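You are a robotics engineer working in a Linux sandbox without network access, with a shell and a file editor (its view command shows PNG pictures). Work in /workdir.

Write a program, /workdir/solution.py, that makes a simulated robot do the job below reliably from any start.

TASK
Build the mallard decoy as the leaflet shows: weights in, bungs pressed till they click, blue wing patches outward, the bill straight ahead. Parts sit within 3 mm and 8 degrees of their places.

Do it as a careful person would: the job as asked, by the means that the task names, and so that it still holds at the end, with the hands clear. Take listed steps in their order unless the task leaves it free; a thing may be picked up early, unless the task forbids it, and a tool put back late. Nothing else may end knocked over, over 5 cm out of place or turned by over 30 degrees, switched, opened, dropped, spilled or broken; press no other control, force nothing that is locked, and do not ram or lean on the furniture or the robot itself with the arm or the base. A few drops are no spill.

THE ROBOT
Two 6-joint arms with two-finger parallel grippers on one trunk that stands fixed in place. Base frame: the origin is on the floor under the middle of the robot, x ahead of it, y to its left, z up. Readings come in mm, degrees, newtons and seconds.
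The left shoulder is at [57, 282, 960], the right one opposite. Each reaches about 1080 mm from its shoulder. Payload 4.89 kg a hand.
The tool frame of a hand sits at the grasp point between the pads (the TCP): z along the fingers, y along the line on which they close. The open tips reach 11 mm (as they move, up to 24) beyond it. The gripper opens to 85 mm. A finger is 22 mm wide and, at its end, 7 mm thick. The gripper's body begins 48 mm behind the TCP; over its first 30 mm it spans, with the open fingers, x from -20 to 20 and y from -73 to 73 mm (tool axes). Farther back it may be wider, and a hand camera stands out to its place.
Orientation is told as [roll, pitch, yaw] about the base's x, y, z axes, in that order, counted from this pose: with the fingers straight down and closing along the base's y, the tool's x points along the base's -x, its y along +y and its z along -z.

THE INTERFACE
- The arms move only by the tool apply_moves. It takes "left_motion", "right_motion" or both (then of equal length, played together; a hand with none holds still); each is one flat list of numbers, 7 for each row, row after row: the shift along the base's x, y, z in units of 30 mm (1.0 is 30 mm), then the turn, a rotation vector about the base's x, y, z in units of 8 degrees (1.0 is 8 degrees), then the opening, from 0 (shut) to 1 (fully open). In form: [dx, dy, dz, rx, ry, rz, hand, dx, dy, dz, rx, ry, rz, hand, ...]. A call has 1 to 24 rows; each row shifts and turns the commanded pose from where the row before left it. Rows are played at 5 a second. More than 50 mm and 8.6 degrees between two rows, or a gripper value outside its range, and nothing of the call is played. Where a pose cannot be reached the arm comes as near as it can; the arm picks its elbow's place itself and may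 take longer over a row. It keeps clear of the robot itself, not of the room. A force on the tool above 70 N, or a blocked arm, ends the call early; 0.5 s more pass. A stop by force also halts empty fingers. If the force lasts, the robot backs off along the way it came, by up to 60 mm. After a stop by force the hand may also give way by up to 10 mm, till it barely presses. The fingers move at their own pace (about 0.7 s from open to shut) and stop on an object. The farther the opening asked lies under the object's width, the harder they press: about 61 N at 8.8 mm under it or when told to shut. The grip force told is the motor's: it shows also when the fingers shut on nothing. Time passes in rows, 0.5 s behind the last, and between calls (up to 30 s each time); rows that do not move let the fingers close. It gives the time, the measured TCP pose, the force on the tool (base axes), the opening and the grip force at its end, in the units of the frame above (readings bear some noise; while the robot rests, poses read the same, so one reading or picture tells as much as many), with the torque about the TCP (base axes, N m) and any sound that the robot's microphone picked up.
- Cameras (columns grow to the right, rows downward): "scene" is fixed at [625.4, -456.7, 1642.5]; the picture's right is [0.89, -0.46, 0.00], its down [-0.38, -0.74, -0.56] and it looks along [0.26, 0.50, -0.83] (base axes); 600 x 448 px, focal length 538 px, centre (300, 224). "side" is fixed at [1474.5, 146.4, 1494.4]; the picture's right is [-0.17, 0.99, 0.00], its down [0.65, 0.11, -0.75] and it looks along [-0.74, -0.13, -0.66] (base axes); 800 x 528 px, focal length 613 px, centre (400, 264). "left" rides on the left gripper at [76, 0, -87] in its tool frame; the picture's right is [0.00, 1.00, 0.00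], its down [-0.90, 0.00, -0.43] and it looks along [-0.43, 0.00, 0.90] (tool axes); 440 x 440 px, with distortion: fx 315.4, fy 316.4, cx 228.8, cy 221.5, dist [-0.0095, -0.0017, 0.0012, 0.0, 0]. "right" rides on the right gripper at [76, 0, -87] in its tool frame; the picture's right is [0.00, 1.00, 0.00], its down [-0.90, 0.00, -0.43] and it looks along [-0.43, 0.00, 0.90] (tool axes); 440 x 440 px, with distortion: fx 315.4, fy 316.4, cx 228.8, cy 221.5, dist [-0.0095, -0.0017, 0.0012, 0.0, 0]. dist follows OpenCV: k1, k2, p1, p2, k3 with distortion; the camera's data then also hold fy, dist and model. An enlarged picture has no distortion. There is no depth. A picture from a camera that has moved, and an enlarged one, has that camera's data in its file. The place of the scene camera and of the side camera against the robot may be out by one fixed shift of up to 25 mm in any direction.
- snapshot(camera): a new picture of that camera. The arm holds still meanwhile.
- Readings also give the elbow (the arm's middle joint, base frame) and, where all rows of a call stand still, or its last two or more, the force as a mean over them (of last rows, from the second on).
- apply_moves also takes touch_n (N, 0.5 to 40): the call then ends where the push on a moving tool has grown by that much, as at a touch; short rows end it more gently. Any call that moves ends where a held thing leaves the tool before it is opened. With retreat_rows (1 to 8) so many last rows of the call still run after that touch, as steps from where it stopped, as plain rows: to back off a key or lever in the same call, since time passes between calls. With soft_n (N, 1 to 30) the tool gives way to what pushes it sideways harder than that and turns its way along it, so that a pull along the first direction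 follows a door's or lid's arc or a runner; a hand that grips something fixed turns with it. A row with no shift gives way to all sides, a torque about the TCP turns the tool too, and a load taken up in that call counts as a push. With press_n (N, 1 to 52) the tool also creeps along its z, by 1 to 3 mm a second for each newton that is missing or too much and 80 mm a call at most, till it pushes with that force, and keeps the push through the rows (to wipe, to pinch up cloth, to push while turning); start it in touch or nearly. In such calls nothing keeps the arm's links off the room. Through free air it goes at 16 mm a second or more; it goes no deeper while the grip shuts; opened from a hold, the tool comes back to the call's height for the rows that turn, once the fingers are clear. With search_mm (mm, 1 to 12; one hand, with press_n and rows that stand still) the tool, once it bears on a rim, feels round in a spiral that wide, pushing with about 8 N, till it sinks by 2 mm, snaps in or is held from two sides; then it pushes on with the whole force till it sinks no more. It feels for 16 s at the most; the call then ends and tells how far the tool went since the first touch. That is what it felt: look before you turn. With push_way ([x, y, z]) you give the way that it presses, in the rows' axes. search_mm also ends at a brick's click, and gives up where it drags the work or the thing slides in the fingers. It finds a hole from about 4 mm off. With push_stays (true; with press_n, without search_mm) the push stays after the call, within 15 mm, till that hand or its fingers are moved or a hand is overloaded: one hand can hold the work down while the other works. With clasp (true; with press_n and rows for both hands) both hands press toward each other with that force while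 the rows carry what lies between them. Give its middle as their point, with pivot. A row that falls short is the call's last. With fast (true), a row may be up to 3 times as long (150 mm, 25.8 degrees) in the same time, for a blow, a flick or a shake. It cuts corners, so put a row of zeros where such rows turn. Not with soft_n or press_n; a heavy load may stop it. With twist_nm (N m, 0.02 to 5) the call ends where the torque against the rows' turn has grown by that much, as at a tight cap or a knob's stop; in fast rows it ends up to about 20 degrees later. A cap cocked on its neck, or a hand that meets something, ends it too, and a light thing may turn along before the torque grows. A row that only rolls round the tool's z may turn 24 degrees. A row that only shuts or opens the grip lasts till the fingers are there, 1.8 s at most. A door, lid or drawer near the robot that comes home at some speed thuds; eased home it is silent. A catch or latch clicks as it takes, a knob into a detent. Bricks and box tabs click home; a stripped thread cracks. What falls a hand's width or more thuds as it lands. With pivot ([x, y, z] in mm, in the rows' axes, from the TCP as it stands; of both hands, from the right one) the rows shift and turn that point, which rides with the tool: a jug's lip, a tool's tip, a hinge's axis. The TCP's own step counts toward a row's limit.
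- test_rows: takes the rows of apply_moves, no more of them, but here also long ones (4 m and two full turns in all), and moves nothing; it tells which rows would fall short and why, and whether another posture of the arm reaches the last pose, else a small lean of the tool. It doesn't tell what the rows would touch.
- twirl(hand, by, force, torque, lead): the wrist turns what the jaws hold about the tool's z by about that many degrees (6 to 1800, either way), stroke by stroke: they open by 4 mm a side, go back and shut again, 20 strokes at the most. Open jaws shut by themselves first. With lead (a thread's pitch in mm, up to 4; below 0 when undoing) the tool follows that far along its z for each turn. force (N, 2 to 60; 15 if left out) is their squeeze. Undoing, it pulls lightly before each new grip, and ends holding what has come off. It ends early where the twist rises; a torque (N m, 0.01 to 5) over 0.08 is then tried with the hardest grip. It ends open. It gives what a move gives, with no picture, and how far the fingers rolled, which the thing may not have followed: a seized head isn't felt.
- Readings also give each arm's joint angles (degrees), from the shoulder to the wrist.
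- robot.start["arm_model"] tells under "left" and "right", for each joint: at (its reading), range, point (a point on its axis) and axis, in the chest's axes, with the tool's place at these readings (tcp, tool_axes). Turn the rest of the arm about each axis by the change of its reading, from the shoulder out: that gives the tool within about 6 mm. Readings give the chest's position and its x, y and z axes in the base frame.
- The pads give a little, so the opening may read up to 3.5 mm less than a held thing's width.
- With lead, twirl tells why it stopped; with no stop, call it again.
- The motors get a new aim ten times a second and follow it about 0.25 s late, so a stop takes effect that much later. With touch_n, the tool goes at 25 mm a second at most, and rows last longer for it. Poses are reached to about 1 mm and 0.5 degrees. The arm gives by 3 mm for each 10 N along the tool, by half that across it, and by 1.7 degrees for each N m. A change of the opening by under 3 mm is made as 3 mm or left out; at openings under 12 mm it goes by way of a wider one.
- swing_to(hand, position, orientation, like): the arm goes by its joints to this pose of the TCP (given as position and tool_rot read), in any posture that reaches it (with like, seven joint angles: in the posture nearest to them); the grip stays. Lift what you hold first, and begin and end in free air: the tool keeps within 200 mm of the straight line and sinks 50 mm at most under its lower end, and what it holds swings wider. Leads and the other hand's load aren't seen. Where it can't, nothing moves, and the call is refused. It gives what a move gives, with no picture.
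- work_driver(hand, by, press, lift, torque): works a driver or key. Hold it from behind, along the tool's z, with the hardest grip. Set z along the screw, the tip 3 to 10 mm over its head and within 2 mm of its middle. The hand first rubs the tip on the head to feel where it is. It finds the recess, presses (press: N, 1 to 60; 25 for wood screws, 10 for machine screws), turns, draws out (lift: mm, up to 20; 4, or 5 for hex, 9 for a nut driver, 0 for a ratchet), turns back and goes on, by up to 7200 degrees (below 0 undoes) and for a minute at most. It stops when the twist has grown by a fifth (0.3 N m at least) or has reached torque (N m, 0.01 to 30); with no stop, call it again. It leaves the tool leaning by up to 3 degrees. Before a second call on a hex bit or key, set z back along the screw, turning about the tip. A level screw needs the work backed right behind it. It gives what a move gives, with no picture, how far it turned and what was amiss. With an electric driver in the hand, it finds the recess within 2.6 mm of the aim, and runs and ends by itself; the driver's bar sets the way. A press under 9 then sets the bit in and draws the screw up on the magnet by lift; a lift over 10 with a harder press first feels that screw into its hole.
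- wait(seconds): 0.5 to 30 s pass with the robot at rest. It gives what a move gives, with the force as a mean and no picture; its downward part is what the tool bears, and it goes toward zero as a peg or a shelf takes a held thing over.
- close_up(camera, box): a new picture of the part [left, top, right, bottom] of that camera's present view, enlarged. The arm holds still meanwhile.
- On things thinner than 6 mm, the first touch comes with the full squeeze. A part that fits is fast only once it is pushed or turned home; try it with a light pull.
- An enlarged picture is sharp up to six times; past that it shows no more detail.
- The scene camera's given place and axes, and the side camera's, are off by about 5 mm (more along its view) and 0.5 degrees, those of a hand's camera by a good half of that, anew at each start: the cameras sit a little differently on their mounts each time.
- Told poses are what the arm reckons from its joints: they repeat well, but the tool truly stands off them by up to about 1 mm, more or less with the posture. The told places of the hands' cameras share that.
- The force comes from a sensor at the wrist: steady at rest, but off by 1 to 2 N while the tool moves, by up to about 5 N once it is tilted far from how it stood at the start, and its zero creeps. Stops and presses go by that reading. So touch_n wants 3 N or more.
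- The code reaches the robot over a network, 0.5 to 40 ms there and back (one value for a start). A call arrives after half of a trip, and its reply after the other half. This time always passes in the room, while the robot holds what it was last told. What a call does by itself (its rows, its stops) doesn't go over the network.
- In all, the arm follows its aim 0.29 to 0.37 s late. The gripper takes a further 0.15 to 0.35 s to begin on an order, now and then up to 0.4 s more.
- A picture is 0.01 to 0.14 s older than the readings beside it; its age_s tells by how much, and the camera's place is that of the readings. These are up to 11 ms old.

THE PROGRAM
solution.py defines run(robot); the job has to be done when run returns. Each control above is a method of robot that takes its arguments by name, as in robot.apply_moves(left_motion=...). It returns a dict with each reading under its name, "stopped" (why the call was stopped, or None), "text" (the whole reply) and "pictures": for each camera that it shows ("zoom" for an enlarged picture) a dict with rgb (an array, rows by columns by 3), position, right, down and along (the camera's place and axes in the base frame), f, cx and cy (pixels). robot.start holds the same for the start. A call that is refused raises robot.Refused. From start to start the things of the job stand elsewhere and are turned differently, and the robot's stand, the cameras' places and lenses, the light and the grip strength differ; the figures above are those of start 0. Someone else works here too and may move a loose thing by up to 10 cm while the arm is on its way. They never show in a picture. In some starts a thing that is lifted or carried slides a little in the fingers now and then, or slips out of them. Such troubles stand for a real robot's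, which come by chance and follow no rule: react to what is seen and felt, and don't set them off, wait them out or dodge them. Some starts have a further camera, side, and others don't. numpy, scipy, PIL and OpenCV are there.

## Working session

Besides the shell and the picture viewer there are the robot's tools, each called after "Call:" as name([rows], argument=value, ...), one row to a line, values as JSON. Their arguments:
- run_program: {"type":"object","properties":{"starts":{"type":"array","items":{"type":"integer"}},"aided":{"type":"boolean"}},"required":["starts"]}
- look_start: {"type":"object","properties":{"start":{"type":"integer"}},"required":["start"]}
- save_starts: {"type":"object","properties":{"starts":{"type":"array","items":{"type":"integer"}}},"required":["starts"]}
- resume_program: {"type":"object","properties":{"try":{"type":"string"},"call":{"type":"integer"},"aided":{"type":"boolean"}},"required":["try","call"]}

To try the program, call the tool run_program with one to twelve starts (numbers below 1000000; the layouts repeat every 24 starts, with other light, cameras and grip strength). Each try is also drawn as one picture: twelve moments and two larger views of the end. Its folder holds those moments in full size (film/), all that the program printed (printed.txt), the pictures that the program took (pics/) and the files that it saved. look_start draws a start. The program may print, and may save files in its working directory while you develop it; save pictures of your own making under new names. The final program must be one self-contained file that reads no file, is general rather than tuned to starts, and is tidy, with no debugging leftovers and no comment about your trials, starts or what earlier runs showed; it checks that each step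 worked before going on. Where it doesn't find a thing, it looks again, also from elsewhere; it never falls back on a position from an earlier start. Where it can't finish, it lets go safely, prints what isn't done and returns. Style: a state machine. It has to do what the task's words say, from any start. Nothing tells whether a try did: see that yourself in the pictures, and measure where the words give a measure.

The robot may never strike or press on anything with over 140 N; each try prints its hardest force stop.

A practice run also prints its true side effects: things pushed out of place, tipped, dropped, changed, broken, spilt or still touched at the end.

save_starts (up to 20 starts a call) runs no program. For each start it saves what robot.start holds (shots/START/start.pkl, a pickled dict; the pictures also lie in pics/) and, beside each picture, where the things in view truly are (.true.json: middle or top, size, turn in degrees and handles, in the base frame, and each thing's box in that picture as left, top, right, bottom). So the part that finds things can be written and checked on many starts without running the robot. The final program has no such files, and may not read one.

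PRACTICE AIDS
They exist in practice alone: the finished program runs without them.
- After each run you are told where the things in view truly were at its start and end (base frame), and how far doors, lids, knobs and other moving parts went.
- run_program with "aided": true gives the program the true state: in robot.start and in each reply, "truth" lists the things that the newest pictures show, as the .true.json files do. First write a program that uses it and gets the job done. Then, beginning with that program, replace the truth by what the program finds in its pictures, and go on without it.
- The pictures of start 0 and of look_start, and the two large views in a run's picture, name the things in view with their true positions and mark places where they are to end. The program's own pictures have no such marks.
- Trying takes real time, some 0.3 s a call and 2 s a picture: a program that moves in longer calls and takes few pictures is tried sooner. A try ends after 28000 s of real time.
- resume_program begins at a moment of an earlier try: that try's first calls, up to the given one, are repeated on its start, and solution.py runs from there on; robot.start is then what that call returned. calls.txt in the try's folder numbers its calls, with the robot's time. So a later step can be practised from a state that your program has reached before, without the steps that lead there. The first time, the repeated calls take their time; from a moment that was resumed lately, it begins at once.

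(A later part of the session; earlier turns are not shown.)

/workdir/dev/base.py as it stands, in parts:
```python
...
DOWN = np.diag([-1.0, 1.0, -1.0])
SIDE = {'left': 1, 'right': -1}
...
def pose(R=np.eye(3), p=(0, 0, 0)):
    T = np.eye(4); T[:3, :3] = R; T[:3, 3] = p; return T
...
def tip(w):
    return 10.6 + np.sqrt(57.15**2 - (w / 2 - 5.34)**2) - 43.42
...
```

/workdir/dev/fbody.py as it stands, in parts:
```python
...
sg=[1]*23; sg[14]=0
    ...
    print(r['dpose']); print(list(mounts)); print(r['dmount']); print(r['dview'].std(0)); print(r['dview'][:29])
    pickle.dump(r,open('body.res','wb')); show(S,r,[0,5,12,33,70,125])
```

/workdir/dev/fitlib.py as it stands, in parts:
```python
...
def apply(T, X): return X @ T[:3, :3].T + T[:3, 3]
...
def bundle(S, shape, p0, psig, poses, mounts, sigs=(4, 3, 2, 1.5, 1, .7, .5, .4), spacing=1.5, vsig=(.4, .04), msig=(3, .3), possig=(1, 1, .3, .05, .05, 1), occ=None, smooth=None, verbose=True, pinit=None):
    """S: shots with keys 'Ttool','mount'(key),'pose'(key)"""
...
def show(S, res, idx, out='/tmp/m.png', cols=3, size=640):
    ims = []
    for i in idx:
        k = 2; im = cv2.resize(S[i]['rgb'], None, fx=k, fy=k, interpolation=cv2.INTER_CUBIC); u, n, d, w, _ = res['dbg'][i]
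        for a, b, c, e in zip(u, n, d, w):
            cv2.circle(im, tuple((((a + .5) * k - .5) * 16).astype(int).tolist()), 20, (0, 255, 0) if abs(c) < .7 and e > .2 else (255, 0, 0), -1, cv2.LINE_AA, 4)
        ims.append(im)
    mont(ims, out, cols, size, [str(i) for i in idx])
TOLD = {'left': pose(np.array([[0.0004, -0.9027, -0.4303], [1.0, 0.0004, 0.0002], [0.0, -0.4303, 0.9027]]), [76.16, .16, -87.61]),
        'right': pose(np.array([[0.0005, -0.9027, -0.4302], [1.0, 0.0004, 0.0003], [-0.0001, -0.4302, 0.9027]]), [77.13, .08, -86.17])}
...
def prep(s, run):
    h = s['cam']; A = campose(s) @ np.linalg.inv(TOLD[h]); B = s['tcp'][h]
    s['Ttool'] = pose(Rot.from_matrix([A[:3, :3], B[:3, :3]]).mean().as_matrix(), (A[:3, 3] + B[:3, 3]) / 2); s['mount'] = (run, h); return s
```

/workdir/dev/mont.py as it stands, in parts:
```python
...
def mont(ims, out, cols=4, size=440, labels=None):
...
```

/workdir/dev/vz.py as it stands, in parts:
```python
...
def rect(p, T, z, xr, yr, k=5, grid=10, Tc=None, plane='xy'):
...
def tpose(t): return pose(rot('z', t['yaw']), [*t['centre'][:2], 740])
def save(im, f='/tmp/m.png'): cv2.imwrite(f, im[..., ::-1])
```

View /tmp/m.png

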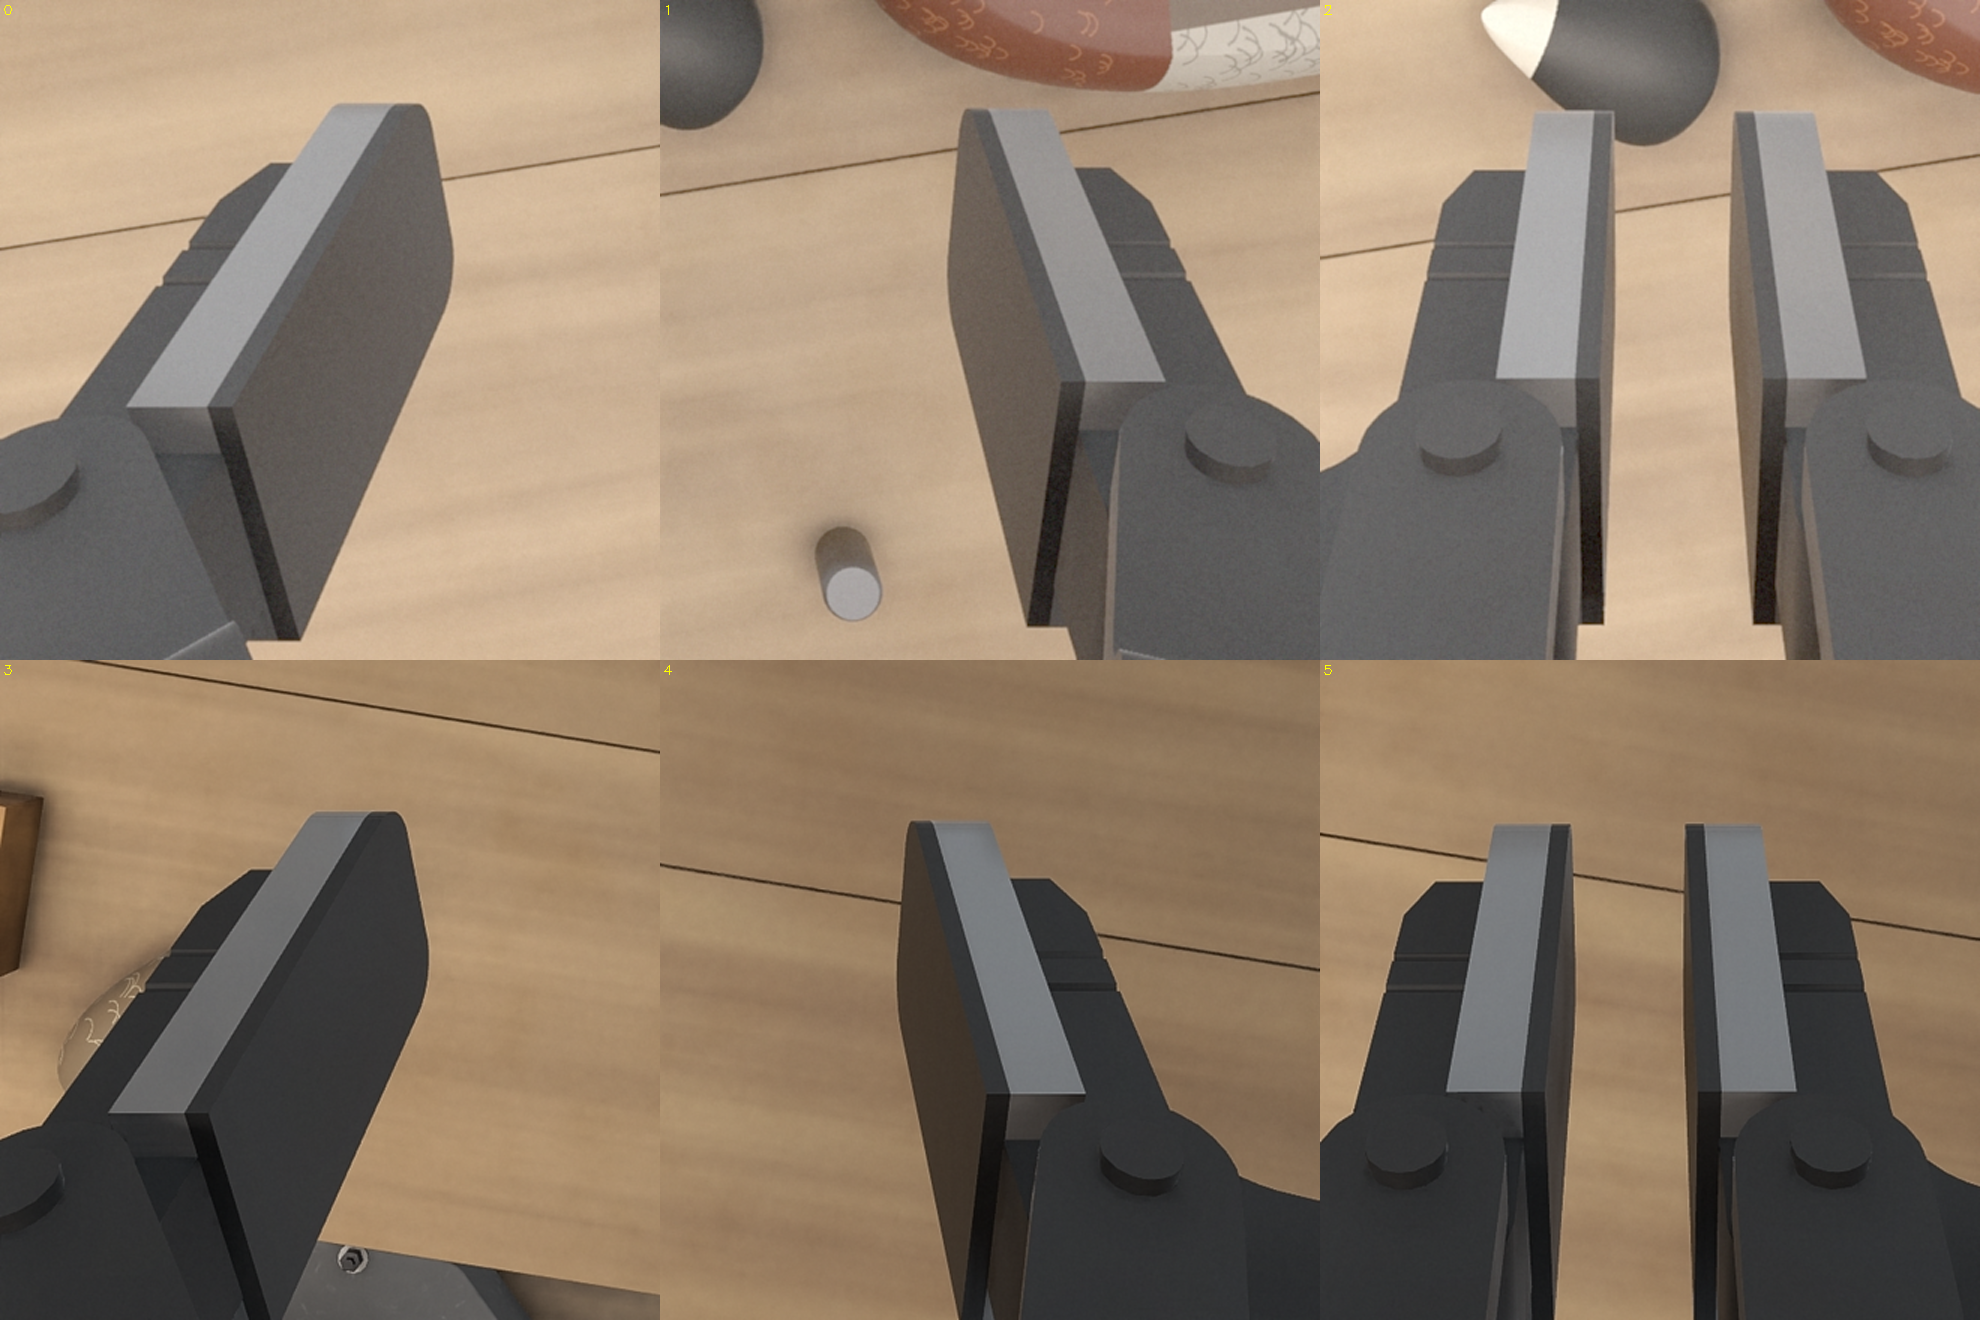

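View /tmp/m2.png

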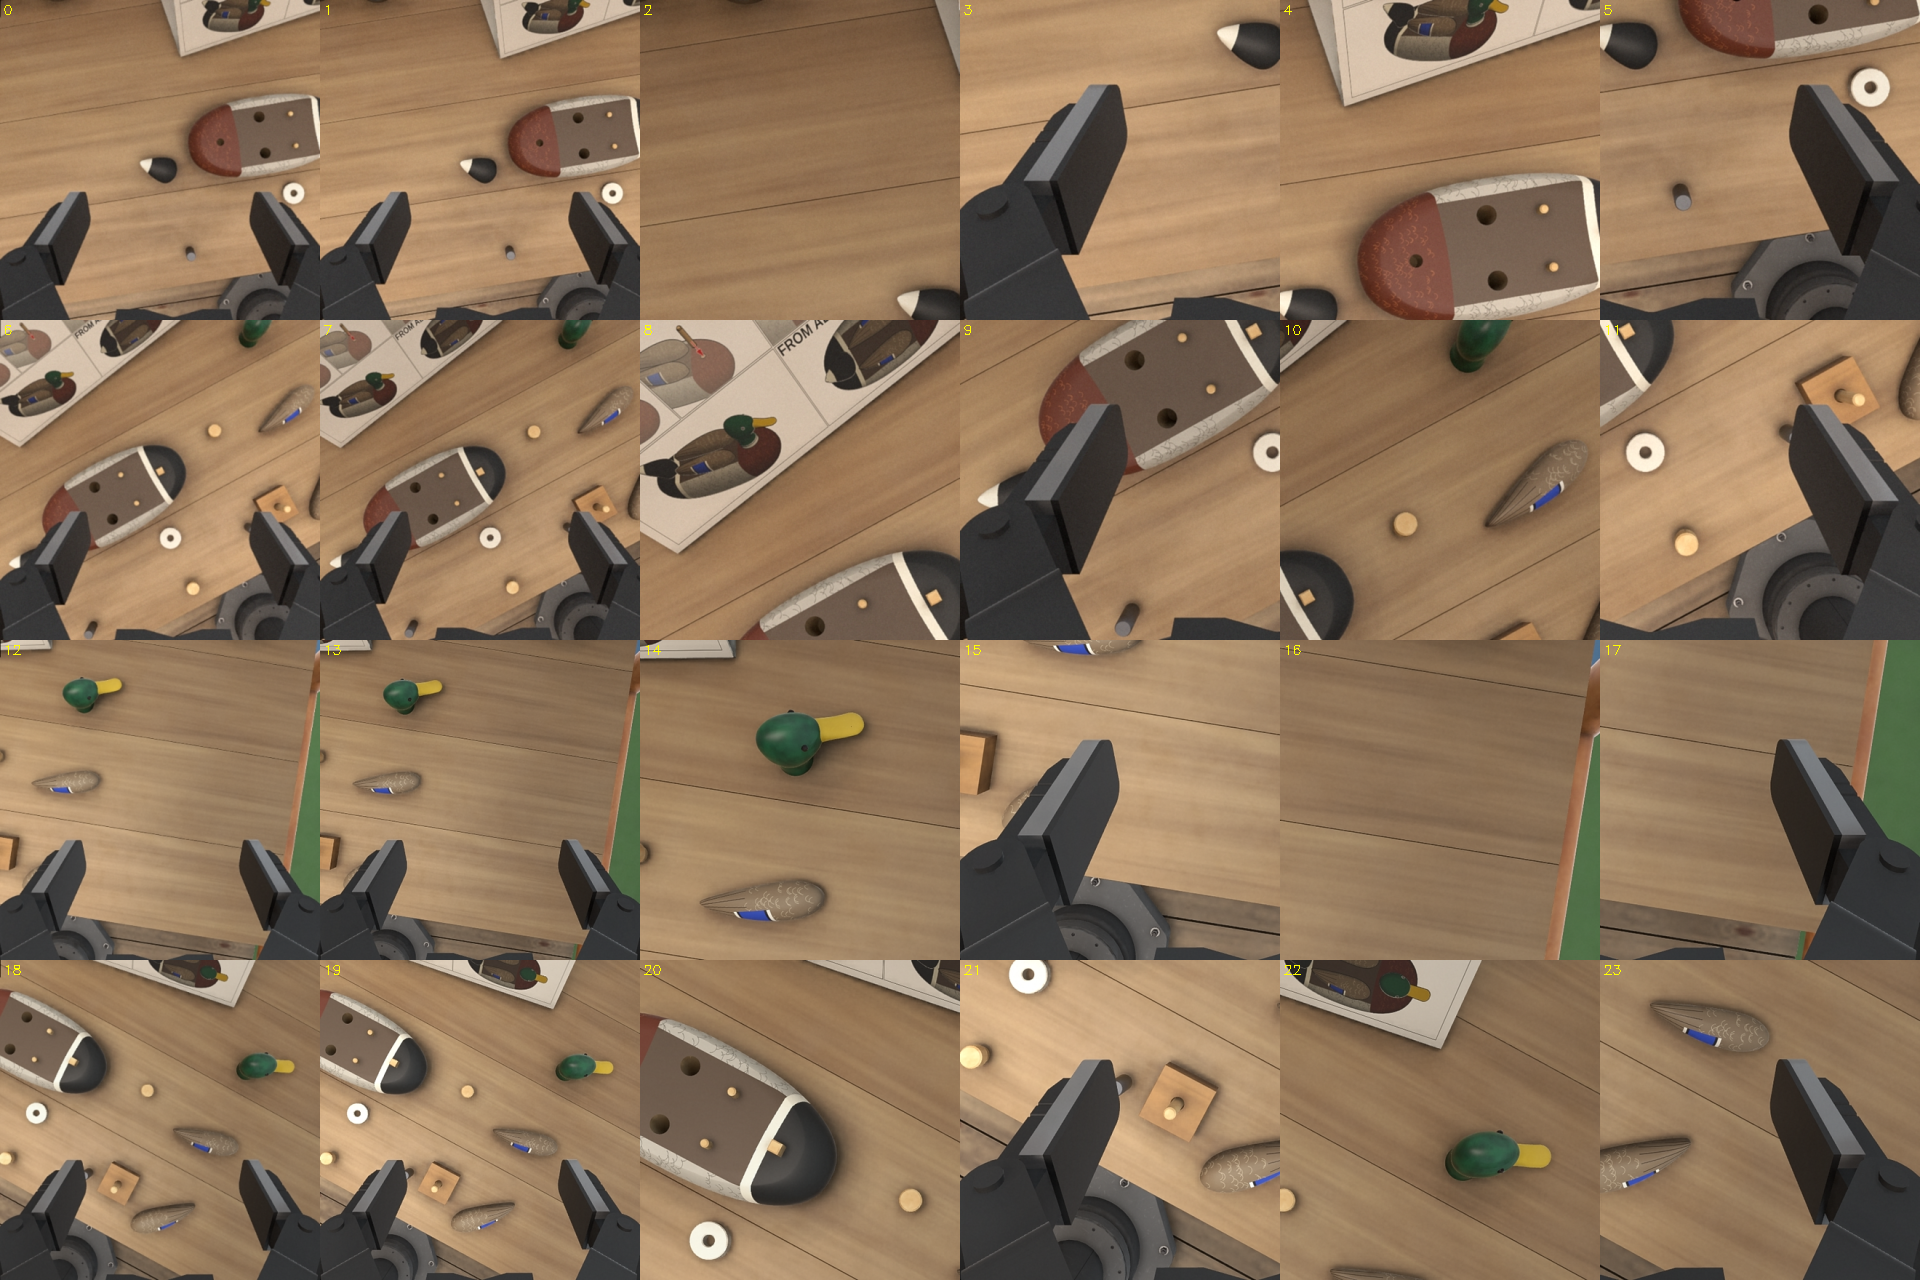

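```bash
cd /workdir/dev; cat > fbody2.py <<'EOF'
from fbody import *
r0=pickle.load(open('body.res','rb'))
poses={}
for s in S:
    poses[s['mount']]=tpose(s['true'])@pose(p=(0,0,0)); s['pose']=s['mount']
p0=r0['p'].copy(); sg=np.array(sg,float)
for k,v in dict(bx=15,by=31,px=-35,py=27,dx=87,tx=-95).items(): p0[names.index(k)]=v; sg[names.index(k)]=.03
r=bundle(S,shape,p0,sg,poses,r0['mounts'],spacing=3,possig=(2,2,2,.05,.05,1),occ=occ,smooth=sm,sigs=(3,2,1,.7,.5,.4),vsig=(.2,.04))
print({k:(round(float(v),2),round(float(e),2)) for k,v,e in zip(names,r['p'],r['psd'])}); print(r['p'][23:37].reshape(7,2).T,r['p'][37:]*100)
print(r['dpose']); print(r['dmount']); print(r['dview'].std(0))
pickle.dump(r,open('body2.res','wb'))
EOF
cat > ffing.py <<'EOF'
from fitlib import *
rb=pickle.load(open('body2.res','rb'))
S=[]
for run,f in [('007_start0','e4'),('007_start2','e4'),('007_start3','e4'),('007_start12','e4'),('006_start9','e3')]:
    for s in pickle.load(open(f'../runs/{run}/{f}.pkl','rb')):
        key=(run if f=='e4' else '9',s['cam'])
        if s['tag']=='finger' and key in rb['mounts']:
            s['mount']=key; s['pose']=key; s['held']=True; s['kind']=s['w'][s['cam']]; S.append(s)
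names='gap t1 t2 hw len rad z0 z1 z2 tilt0 tilt1 gap1'.split()
p0=[0,1.8,7,11,37.5,3,0,0,0,0,0,0]; sg=[1,1,1,.5,1,1,2,1,1,1,1,.5]
def shape(p,w):
    d=dict(zip(names,p)); sol=[];cur=[]; k=(85-w)/85
    zt=tip(w)+d['z0']+d['z1']*k+d['z2']*k*k; a=np.radians(np.linspace(0,90,7))
    c=np.stack([d['hw']-d['rad']+d['rad']*np.cos(a),-d['rad']+d['rad']*np.sin(a)],1)
    o=np.r_[[(d['hw'],-d['len'])],c,c[::-1]*[-1,1],[(-d['hw'],-d['len'])]]
    for s in (1,-1):
        def P(x,t,z):
            x,t,z=np.broadcast_arrays(x,t,z)
            return np.stack([x,s*(w/2+d['gap']+d['gap1']*k+t+np.radians(d['tilt0']+d['tilt1']*k)*(z+19)),zt+z],-1)
        cur.append(P(np.r_[o[3:,0]],0,o[3:,1]) if w>20 else P(o[9:,0],0,o[9:,1]))
        cur.append(P(d['hw'],d['t1'],np.array([-4,-d['len']]))); cur.append(P(d['hw'],d['t2'],np.array([-4,-d['len']])))
        cur.append(P(d['hw'],np.array([d['t1'],d['t2']]),-d['len']))
        cur.append(P(o[3,0],np.array([0,d['t2']]),o[3,1])); cur.append(P(-d['hw'],np.array([0,3]),-d['len']))
    return dict(solids=[],curves=cur)
if __name__=='__main__':
    poses={k:np.eye(4) for k in rb['mounts']}
    r=bundle(S,shape,p0,sg,poses,rb['mounts'],spacing=.7,possig=[0]*6,msig=(.15,.03),sigs=(1.5,1,.7,.5,.4,.3,.2))
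    print({k:(round(float(v),2),round(float(e),2)) for k,v,e in zip(names,r['p'],r['psd'])}); print(r['dmount'])
    show(S,r,[0,2,4,16,23,29])
    r2=bundle(S,shape,r['p'],np.zeros(12),poses,rb['mounts'],spacing=.7,possig=[0]*6,msig=(3,.3),sigs=(.5,.4,.3,.2))
    print(r2['dmount'])
    for k in poses:
        D=r2['mounts'][k]@np.linalg.inv(rb['mounts'][k]); print(k,[ (apply(D,np.array([0,0,z]))-[0,0,z]) for z in (20,100)])
    pickle.dump(r,open('fing.res','wb'))
EOF
python3 fbody2.py; python3 ffing.py
```

```text
sig 3 n 49466 med 0.109 inl 0.84
sig 2 n 49413 med 0.099 inl 0.87
sig 1 n 49457 med 0.091 inl 0.88
sig 0.7 n 49445 med 0.088 inl 0.87
sig 0.5 n 49450 med 0.083 inl 0.85
sig 0.4 n 49447 med 0.079 inl 0.84
{'bx': (14.99, 0.02), 'by': (31.02, 0.01), 'br': (9.31, 0.01), 'px': (-35.0, 0.02), 'py': (27.0, 0.01), 'pr': (3.95, 0.01), 'ph': (7.76, 0.32), 'pc': (0.74, 0.33), 'dx': (87.0, 0.03), 'dr': (6.21, 0.01), 'tx': (-94.99, 0.03), 'tw': (5.55, 0.01), 'th': (10.18, 0.35), 'tc': (1.01, 0.36), 'deck': (60.0, 0.0), 'ly': (48.77, 0.01), 'w0': (-86.06, 0.03), 'w0b': (-2.65, 0.05), 'w1': (-75.95, 0.03), 'w1b': (-2.81, 0.03), 'r0': (56.46, 0.02), 'r0b': (2.83, 0.03), 'hx': (0.2, 0.03)}
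[[ 59.75  64.85  68.66  69.81  68.86  64.76  58.77]
 [117.49 130.31 137.95 140.2  137.4  128.77 118.57]] [85.02  4.39]
[[ 1.14 -0.85  1.22  0.05 -0.04 -0.01]
 [ 0.89 -0.31  1.22 -0.02 -0.02  0.07]
 [ 0.4   0.43  0.79  0.08  0.02 -0.28]
 [ 0.19  0.12  0.95 -0.01 -0.01 -0.37]
 [ 0.19 -0.92 -0.21  0.03  0.02 -0.04]
 [-0.01 -0.27  0.9   0.07  0.01 -0.13]
 [ 0.8   0.58  1.74 -0.01 -0.01 -0.18]
 [ 0.35 -0.    0.9  -0.04 -0.02 -0.03]
 [-1.21 -0.49  0.48  0.03  0.03  0.03]]
[[ 0.04  0.25 -0.87  0.01 -0.03  0.07]
 [ 0.01  0.43 -1.13  0.   -0.01  0.  ]
 [ 0.    0.03 -0.26  0.01  0.01 -0.04]
 [ 0.01  0.14 -0.45  0.01 -0.02  0.04]
 [ 0.03 -0.03  0.09  0.01  0.   -0.02]
 [ 0.02  0.15 -0.74  0.01 -0.01  0.06]
 [ 0.    0.04 -0.56  0.   -0.    0.05]
 [-0.32 -0.17  0.07 -0.02  0.05 -0.08]
 [-0.01  0.34 -0.79  0.02 -0.    0.01]]
[0.07 0.08 0.07 0.01 0.01 0.01]
sig 1.5 n 6753 med 0.046 inl 0.96
sig 1 n 6710 med 0.039 inl 0.97
sig 0.7 n 6716 med 0.035 inl 0.98
sig 0.5 n 6717 med 0.032 inl 0.98
sig 0.4 n 6717 med 0.032 inl 0.98
sig 0.3 n 6718 med 0.032 inl 0.98
sig 0.2 n 6717 med 0.032 inl 0.98
{'gap': (0.14, 0.03), 't1': (1.56, 0.02), 't2': (6.62, 0.02), 'hw': (10.98, 0.02), 'len': (37.46, 0.07), 'rad': (4.88, 0.1), 'z0': (0.83, 0.11), 'z1': (-0.51, 0.14), 'z2': (0.12, 0.16), 'tilt0': (-0.03, 0.04), 'tilt1': (0.01, 0.07), 'gap1': (-0.17, 0.03)}
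[[-0.1  -0.05 -0.03  0.01 -0.    0.06]
 [-0.1   0.01 -0.06 -0.    0.    0.04]
 [ 0.07  0.05 -0.1  -0.    0.   -0.  ]
 [ 0.19 -0.17 -0.12  0.01  0.01 -0.04]
 [ 0.06  0.05 -0.19 -0.01  0.    0.  ]
 [ 0.04  0.03 -0.05 -0.01  0.   -0.03]
 [ 0.12  0.07  0.23  0.01  0.   -0.03]
 [ 0.07 -0.04  0.35  0.01 -0.    0.  ]
 [ 0.12  0.04 -0.03 -0.    0.   -0.05]]
sig 0.5 n 6716 med 0.024 inl 0.99
sig 0.4 n 6712 med 0.023 inl 0.99
sig 0.3 n 6712 med 0.023 inl 0.99
sig 0.2 n 6712 med 0.023 inl 0.99
[[ 0.05 -0.03 -0.03  0.03 -0.04  0.16]
 [ 0.28  0.   -0.12 -0.02 -0.09  0.26]
 [ 0.1   0.12 -0.13  0.04 -0.01 -0.  ]
 [ 0.15 -0.29 -0.09 -0.05  0.01 -0.1 ]
 [ 0.12  0.07 -0.23  0.   -0.02  0.02]
 [-0.06 -0.01 -0.06 -0.03  0.03 -0.09]
 [ 0.04  0.26  0.29  0.11  0.01 -0.13]
 [ 0.19 -0.05  0.39  0.   -0.05  0.02]
 [-0.32  0.03 -0.05 -0.    0.12 -0.3 ]]
('007_start0', 'left') [array([ 0.09, -0.1 ,  0.03]), array([ 0.13, -0.06,  0.03])]
('007_start0', 'right') [array([ 0.02, -0.04, -0.13]), array([-0.01,  0.  , -0.13])]
('007_start2', 'left') [array([ 0.02,  0.07, -0.12]), array([ 0.08,  0.06, -0.12])]
('007_start2', 'right') [array([ 0.2 ,  0.2 , -0.03]), array([ 0.13,  0.14, -0.03])]
('007_start3', 'left') [array([ 0.04,  0.06, -0.23]), array([ 0.04,  0.04, -0.23])]
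('007_start3', 'right') [array([-0.03,  0.04, -0.09]), array([-0.07,  0.03, -0.09])]
('007_start12', 'left') [array([-0.14,  0.12,  0.31]), array([0.02, 0.06, 0.31])]
('007_start12', 'right') [array([-0.12,  0.07,  0.38]), array([-0.12,  0.02,  0.38])]
('9', 'right') [array([-0.01,  0.06, -0.05]), array([-0.01,  0.03, -0.05])]
```

View /tmp/m.png

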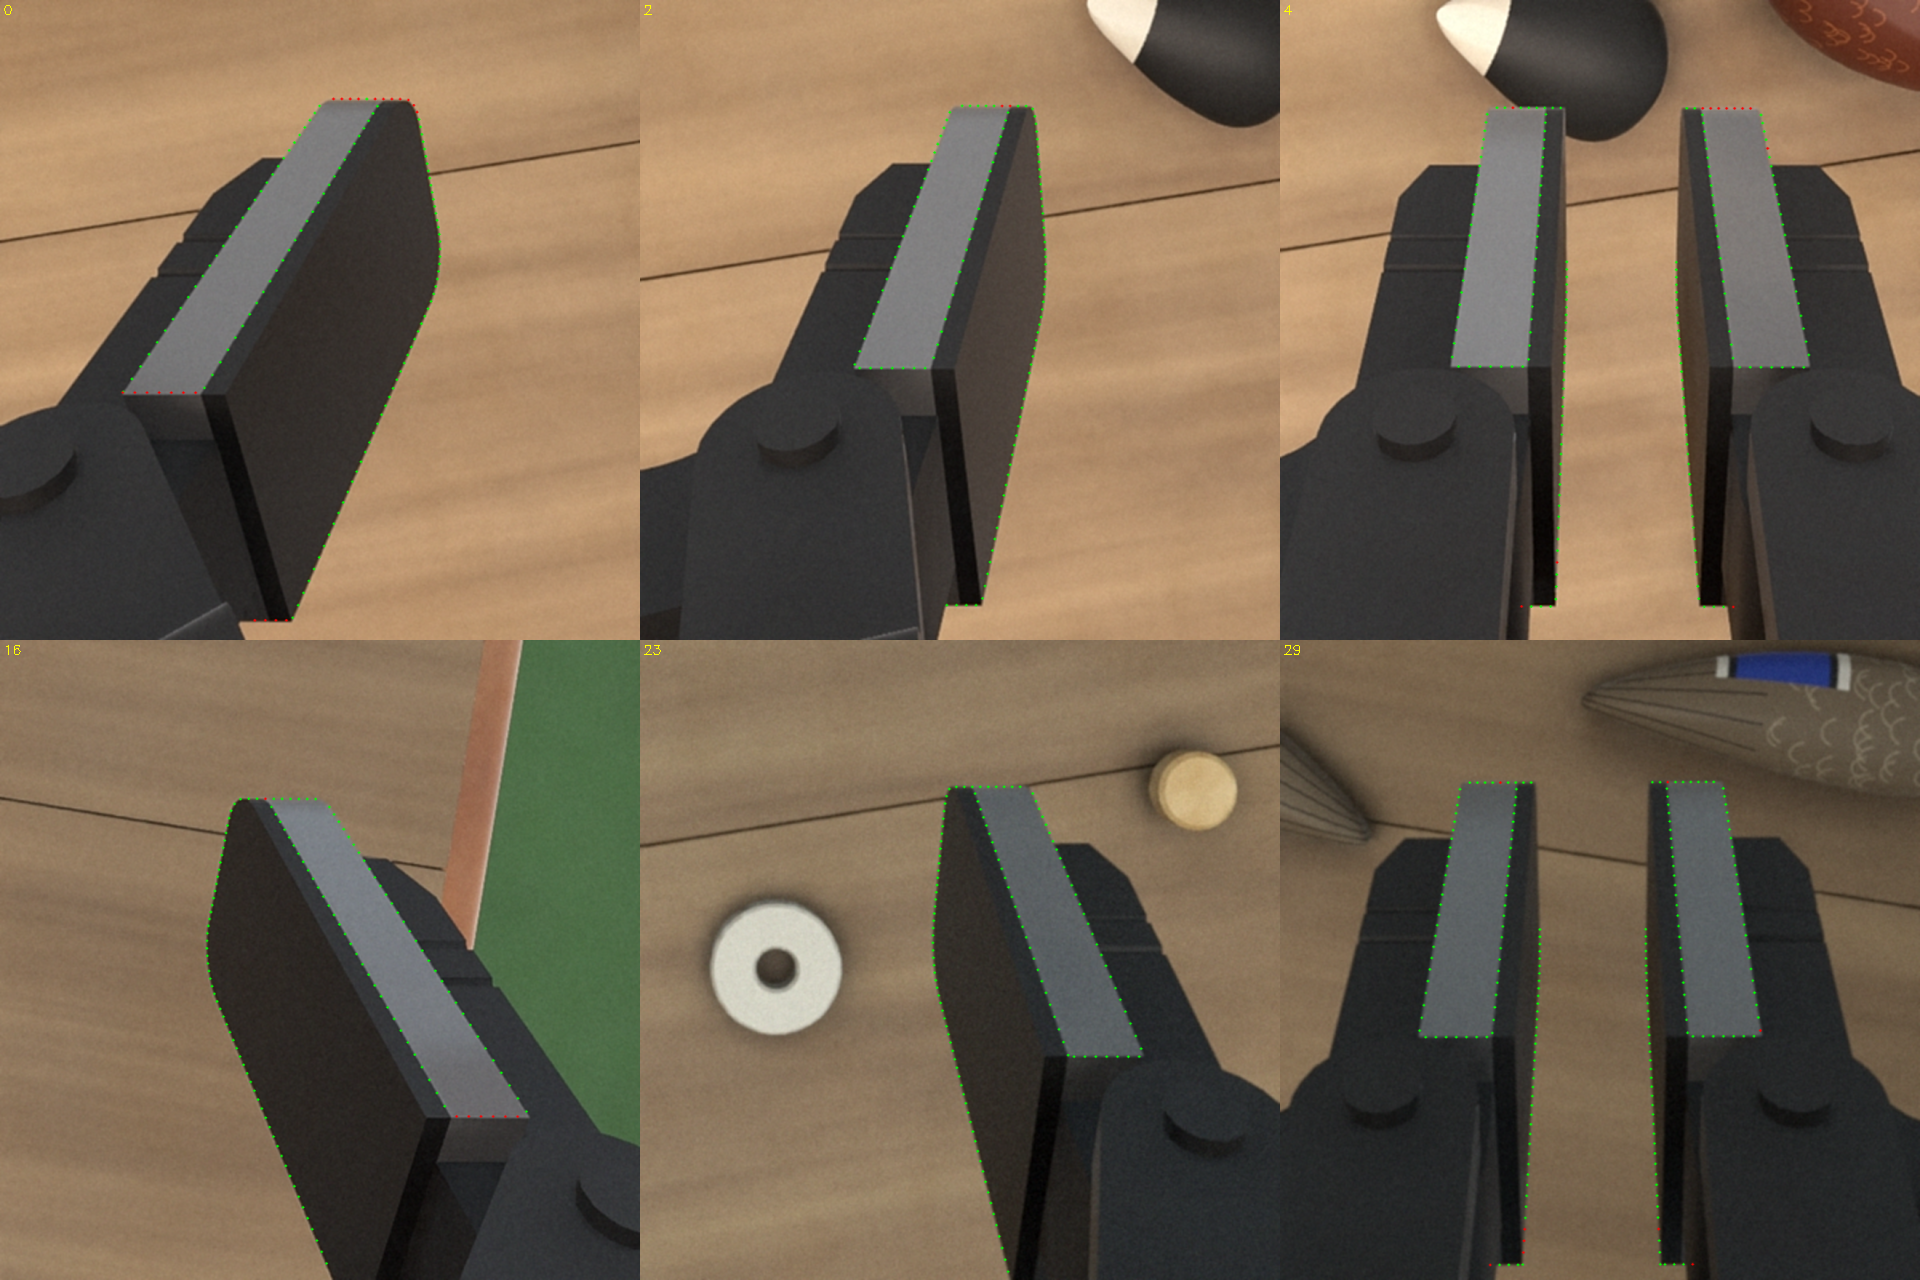

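```bash
cd /workdir/dev; cat > common3.py <<'EOF'
from fitlib import *
import ffing
rf=pickle.load(open('fing.res','rb'))
def fingercal(F):
    for s in F: s['mount']=0; s['pose']=0; s['held']=True; s['kind']=s['w'][s['cam']]
    r=bundle(F,ffing.shape,rf['p'],np.zeros(12),{0:np.eye(4)},{0:TOLD[F[0]['cam']]},spacing=.7,possig=[0]*6,msig=(3,.2),sigs=(4,4,3,2,1.5,1,.5,.4,.3,.2),verbose=False)
    return r['mounts'][0]
E3=pickle.load(open('../runs/006_start9/e3.pkl','rb'))
try: M9=pickle.load(open('m9.res','rb'))
except Exception:
    M9={('9',h):fingercal([s for s in E3 if s['tag']=='finger' and s['cam']==h]) for h in SIDE}
    print(np.linalg.inv(M9['9','right'])@rf['mounts']['9','right']); M9['9','right']=rf['mounts']['9','right']
    pickle.dump(M9,open('m9.res','wb'))
def get(name):
    S=[prep(s,'9') for s in E3 if s['tag']==name]
    for s in S: s['pose']=name; s['kind']=name
    return S
EOF
python3 - <<'EOF'
from common3 import *
print({k:(np.linalg.inv(TOLD[k[1]])@v)[:3,3] for k,v in M9.items()})
def R(i,z,xr,yr,pl='xy',k=6):
    s=prep(E3[i],'9'); return rect(s,tpose(s['true']),z,xr,yr,k,10,s['Ttool']@M9['9',s['cam']],pl)
E2=[s for s in pickle.load(open('../runs/005_start9/e2.pkl','rb')) if 'under' in s['tag']]
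a=np.hstack([R(20,5,(-75,75),(-35,35)),R(23,17,(-75,75),(-20,50),'xz')])
b=np.hstack([R(57,35,(-75,75),(-35,35)),R(94,10,(-75,75),(-35,35))])
def Q(i,yr):
    s=E2[i]; h='right' if i<18 else 'left'; T=s['tcp'][h]@pose(DOWN)
    return rect(s,T,0,(-75,75),yr,6,10,None,'xz')
c=np.hstack([Q(17,(-60,20)),Q(23,(-60,20))]); d=np.hstack([Q(5,(-50,10)),Q(29,(-50,10))])
save(np.vstack([a,b,c,d]))
mont([s['rgb'] for s in E3[102:]],'/tmp/m2.png',7,280,[str(i) for i in range(102,200)])
EOF
```

```text
[[ 1.   -0.   -0.    0.47]
 [ 0.    1.    0.    0.  ]
 [ 0.   -0.    1.    0.02]
 [ 0.    0.    0.    1.  ]]
{('9', 'left'): array([ 0.33, -4.11,  0.97]), ('9', 'right'): array([ 0.43,  2.55, -0.18])}
```

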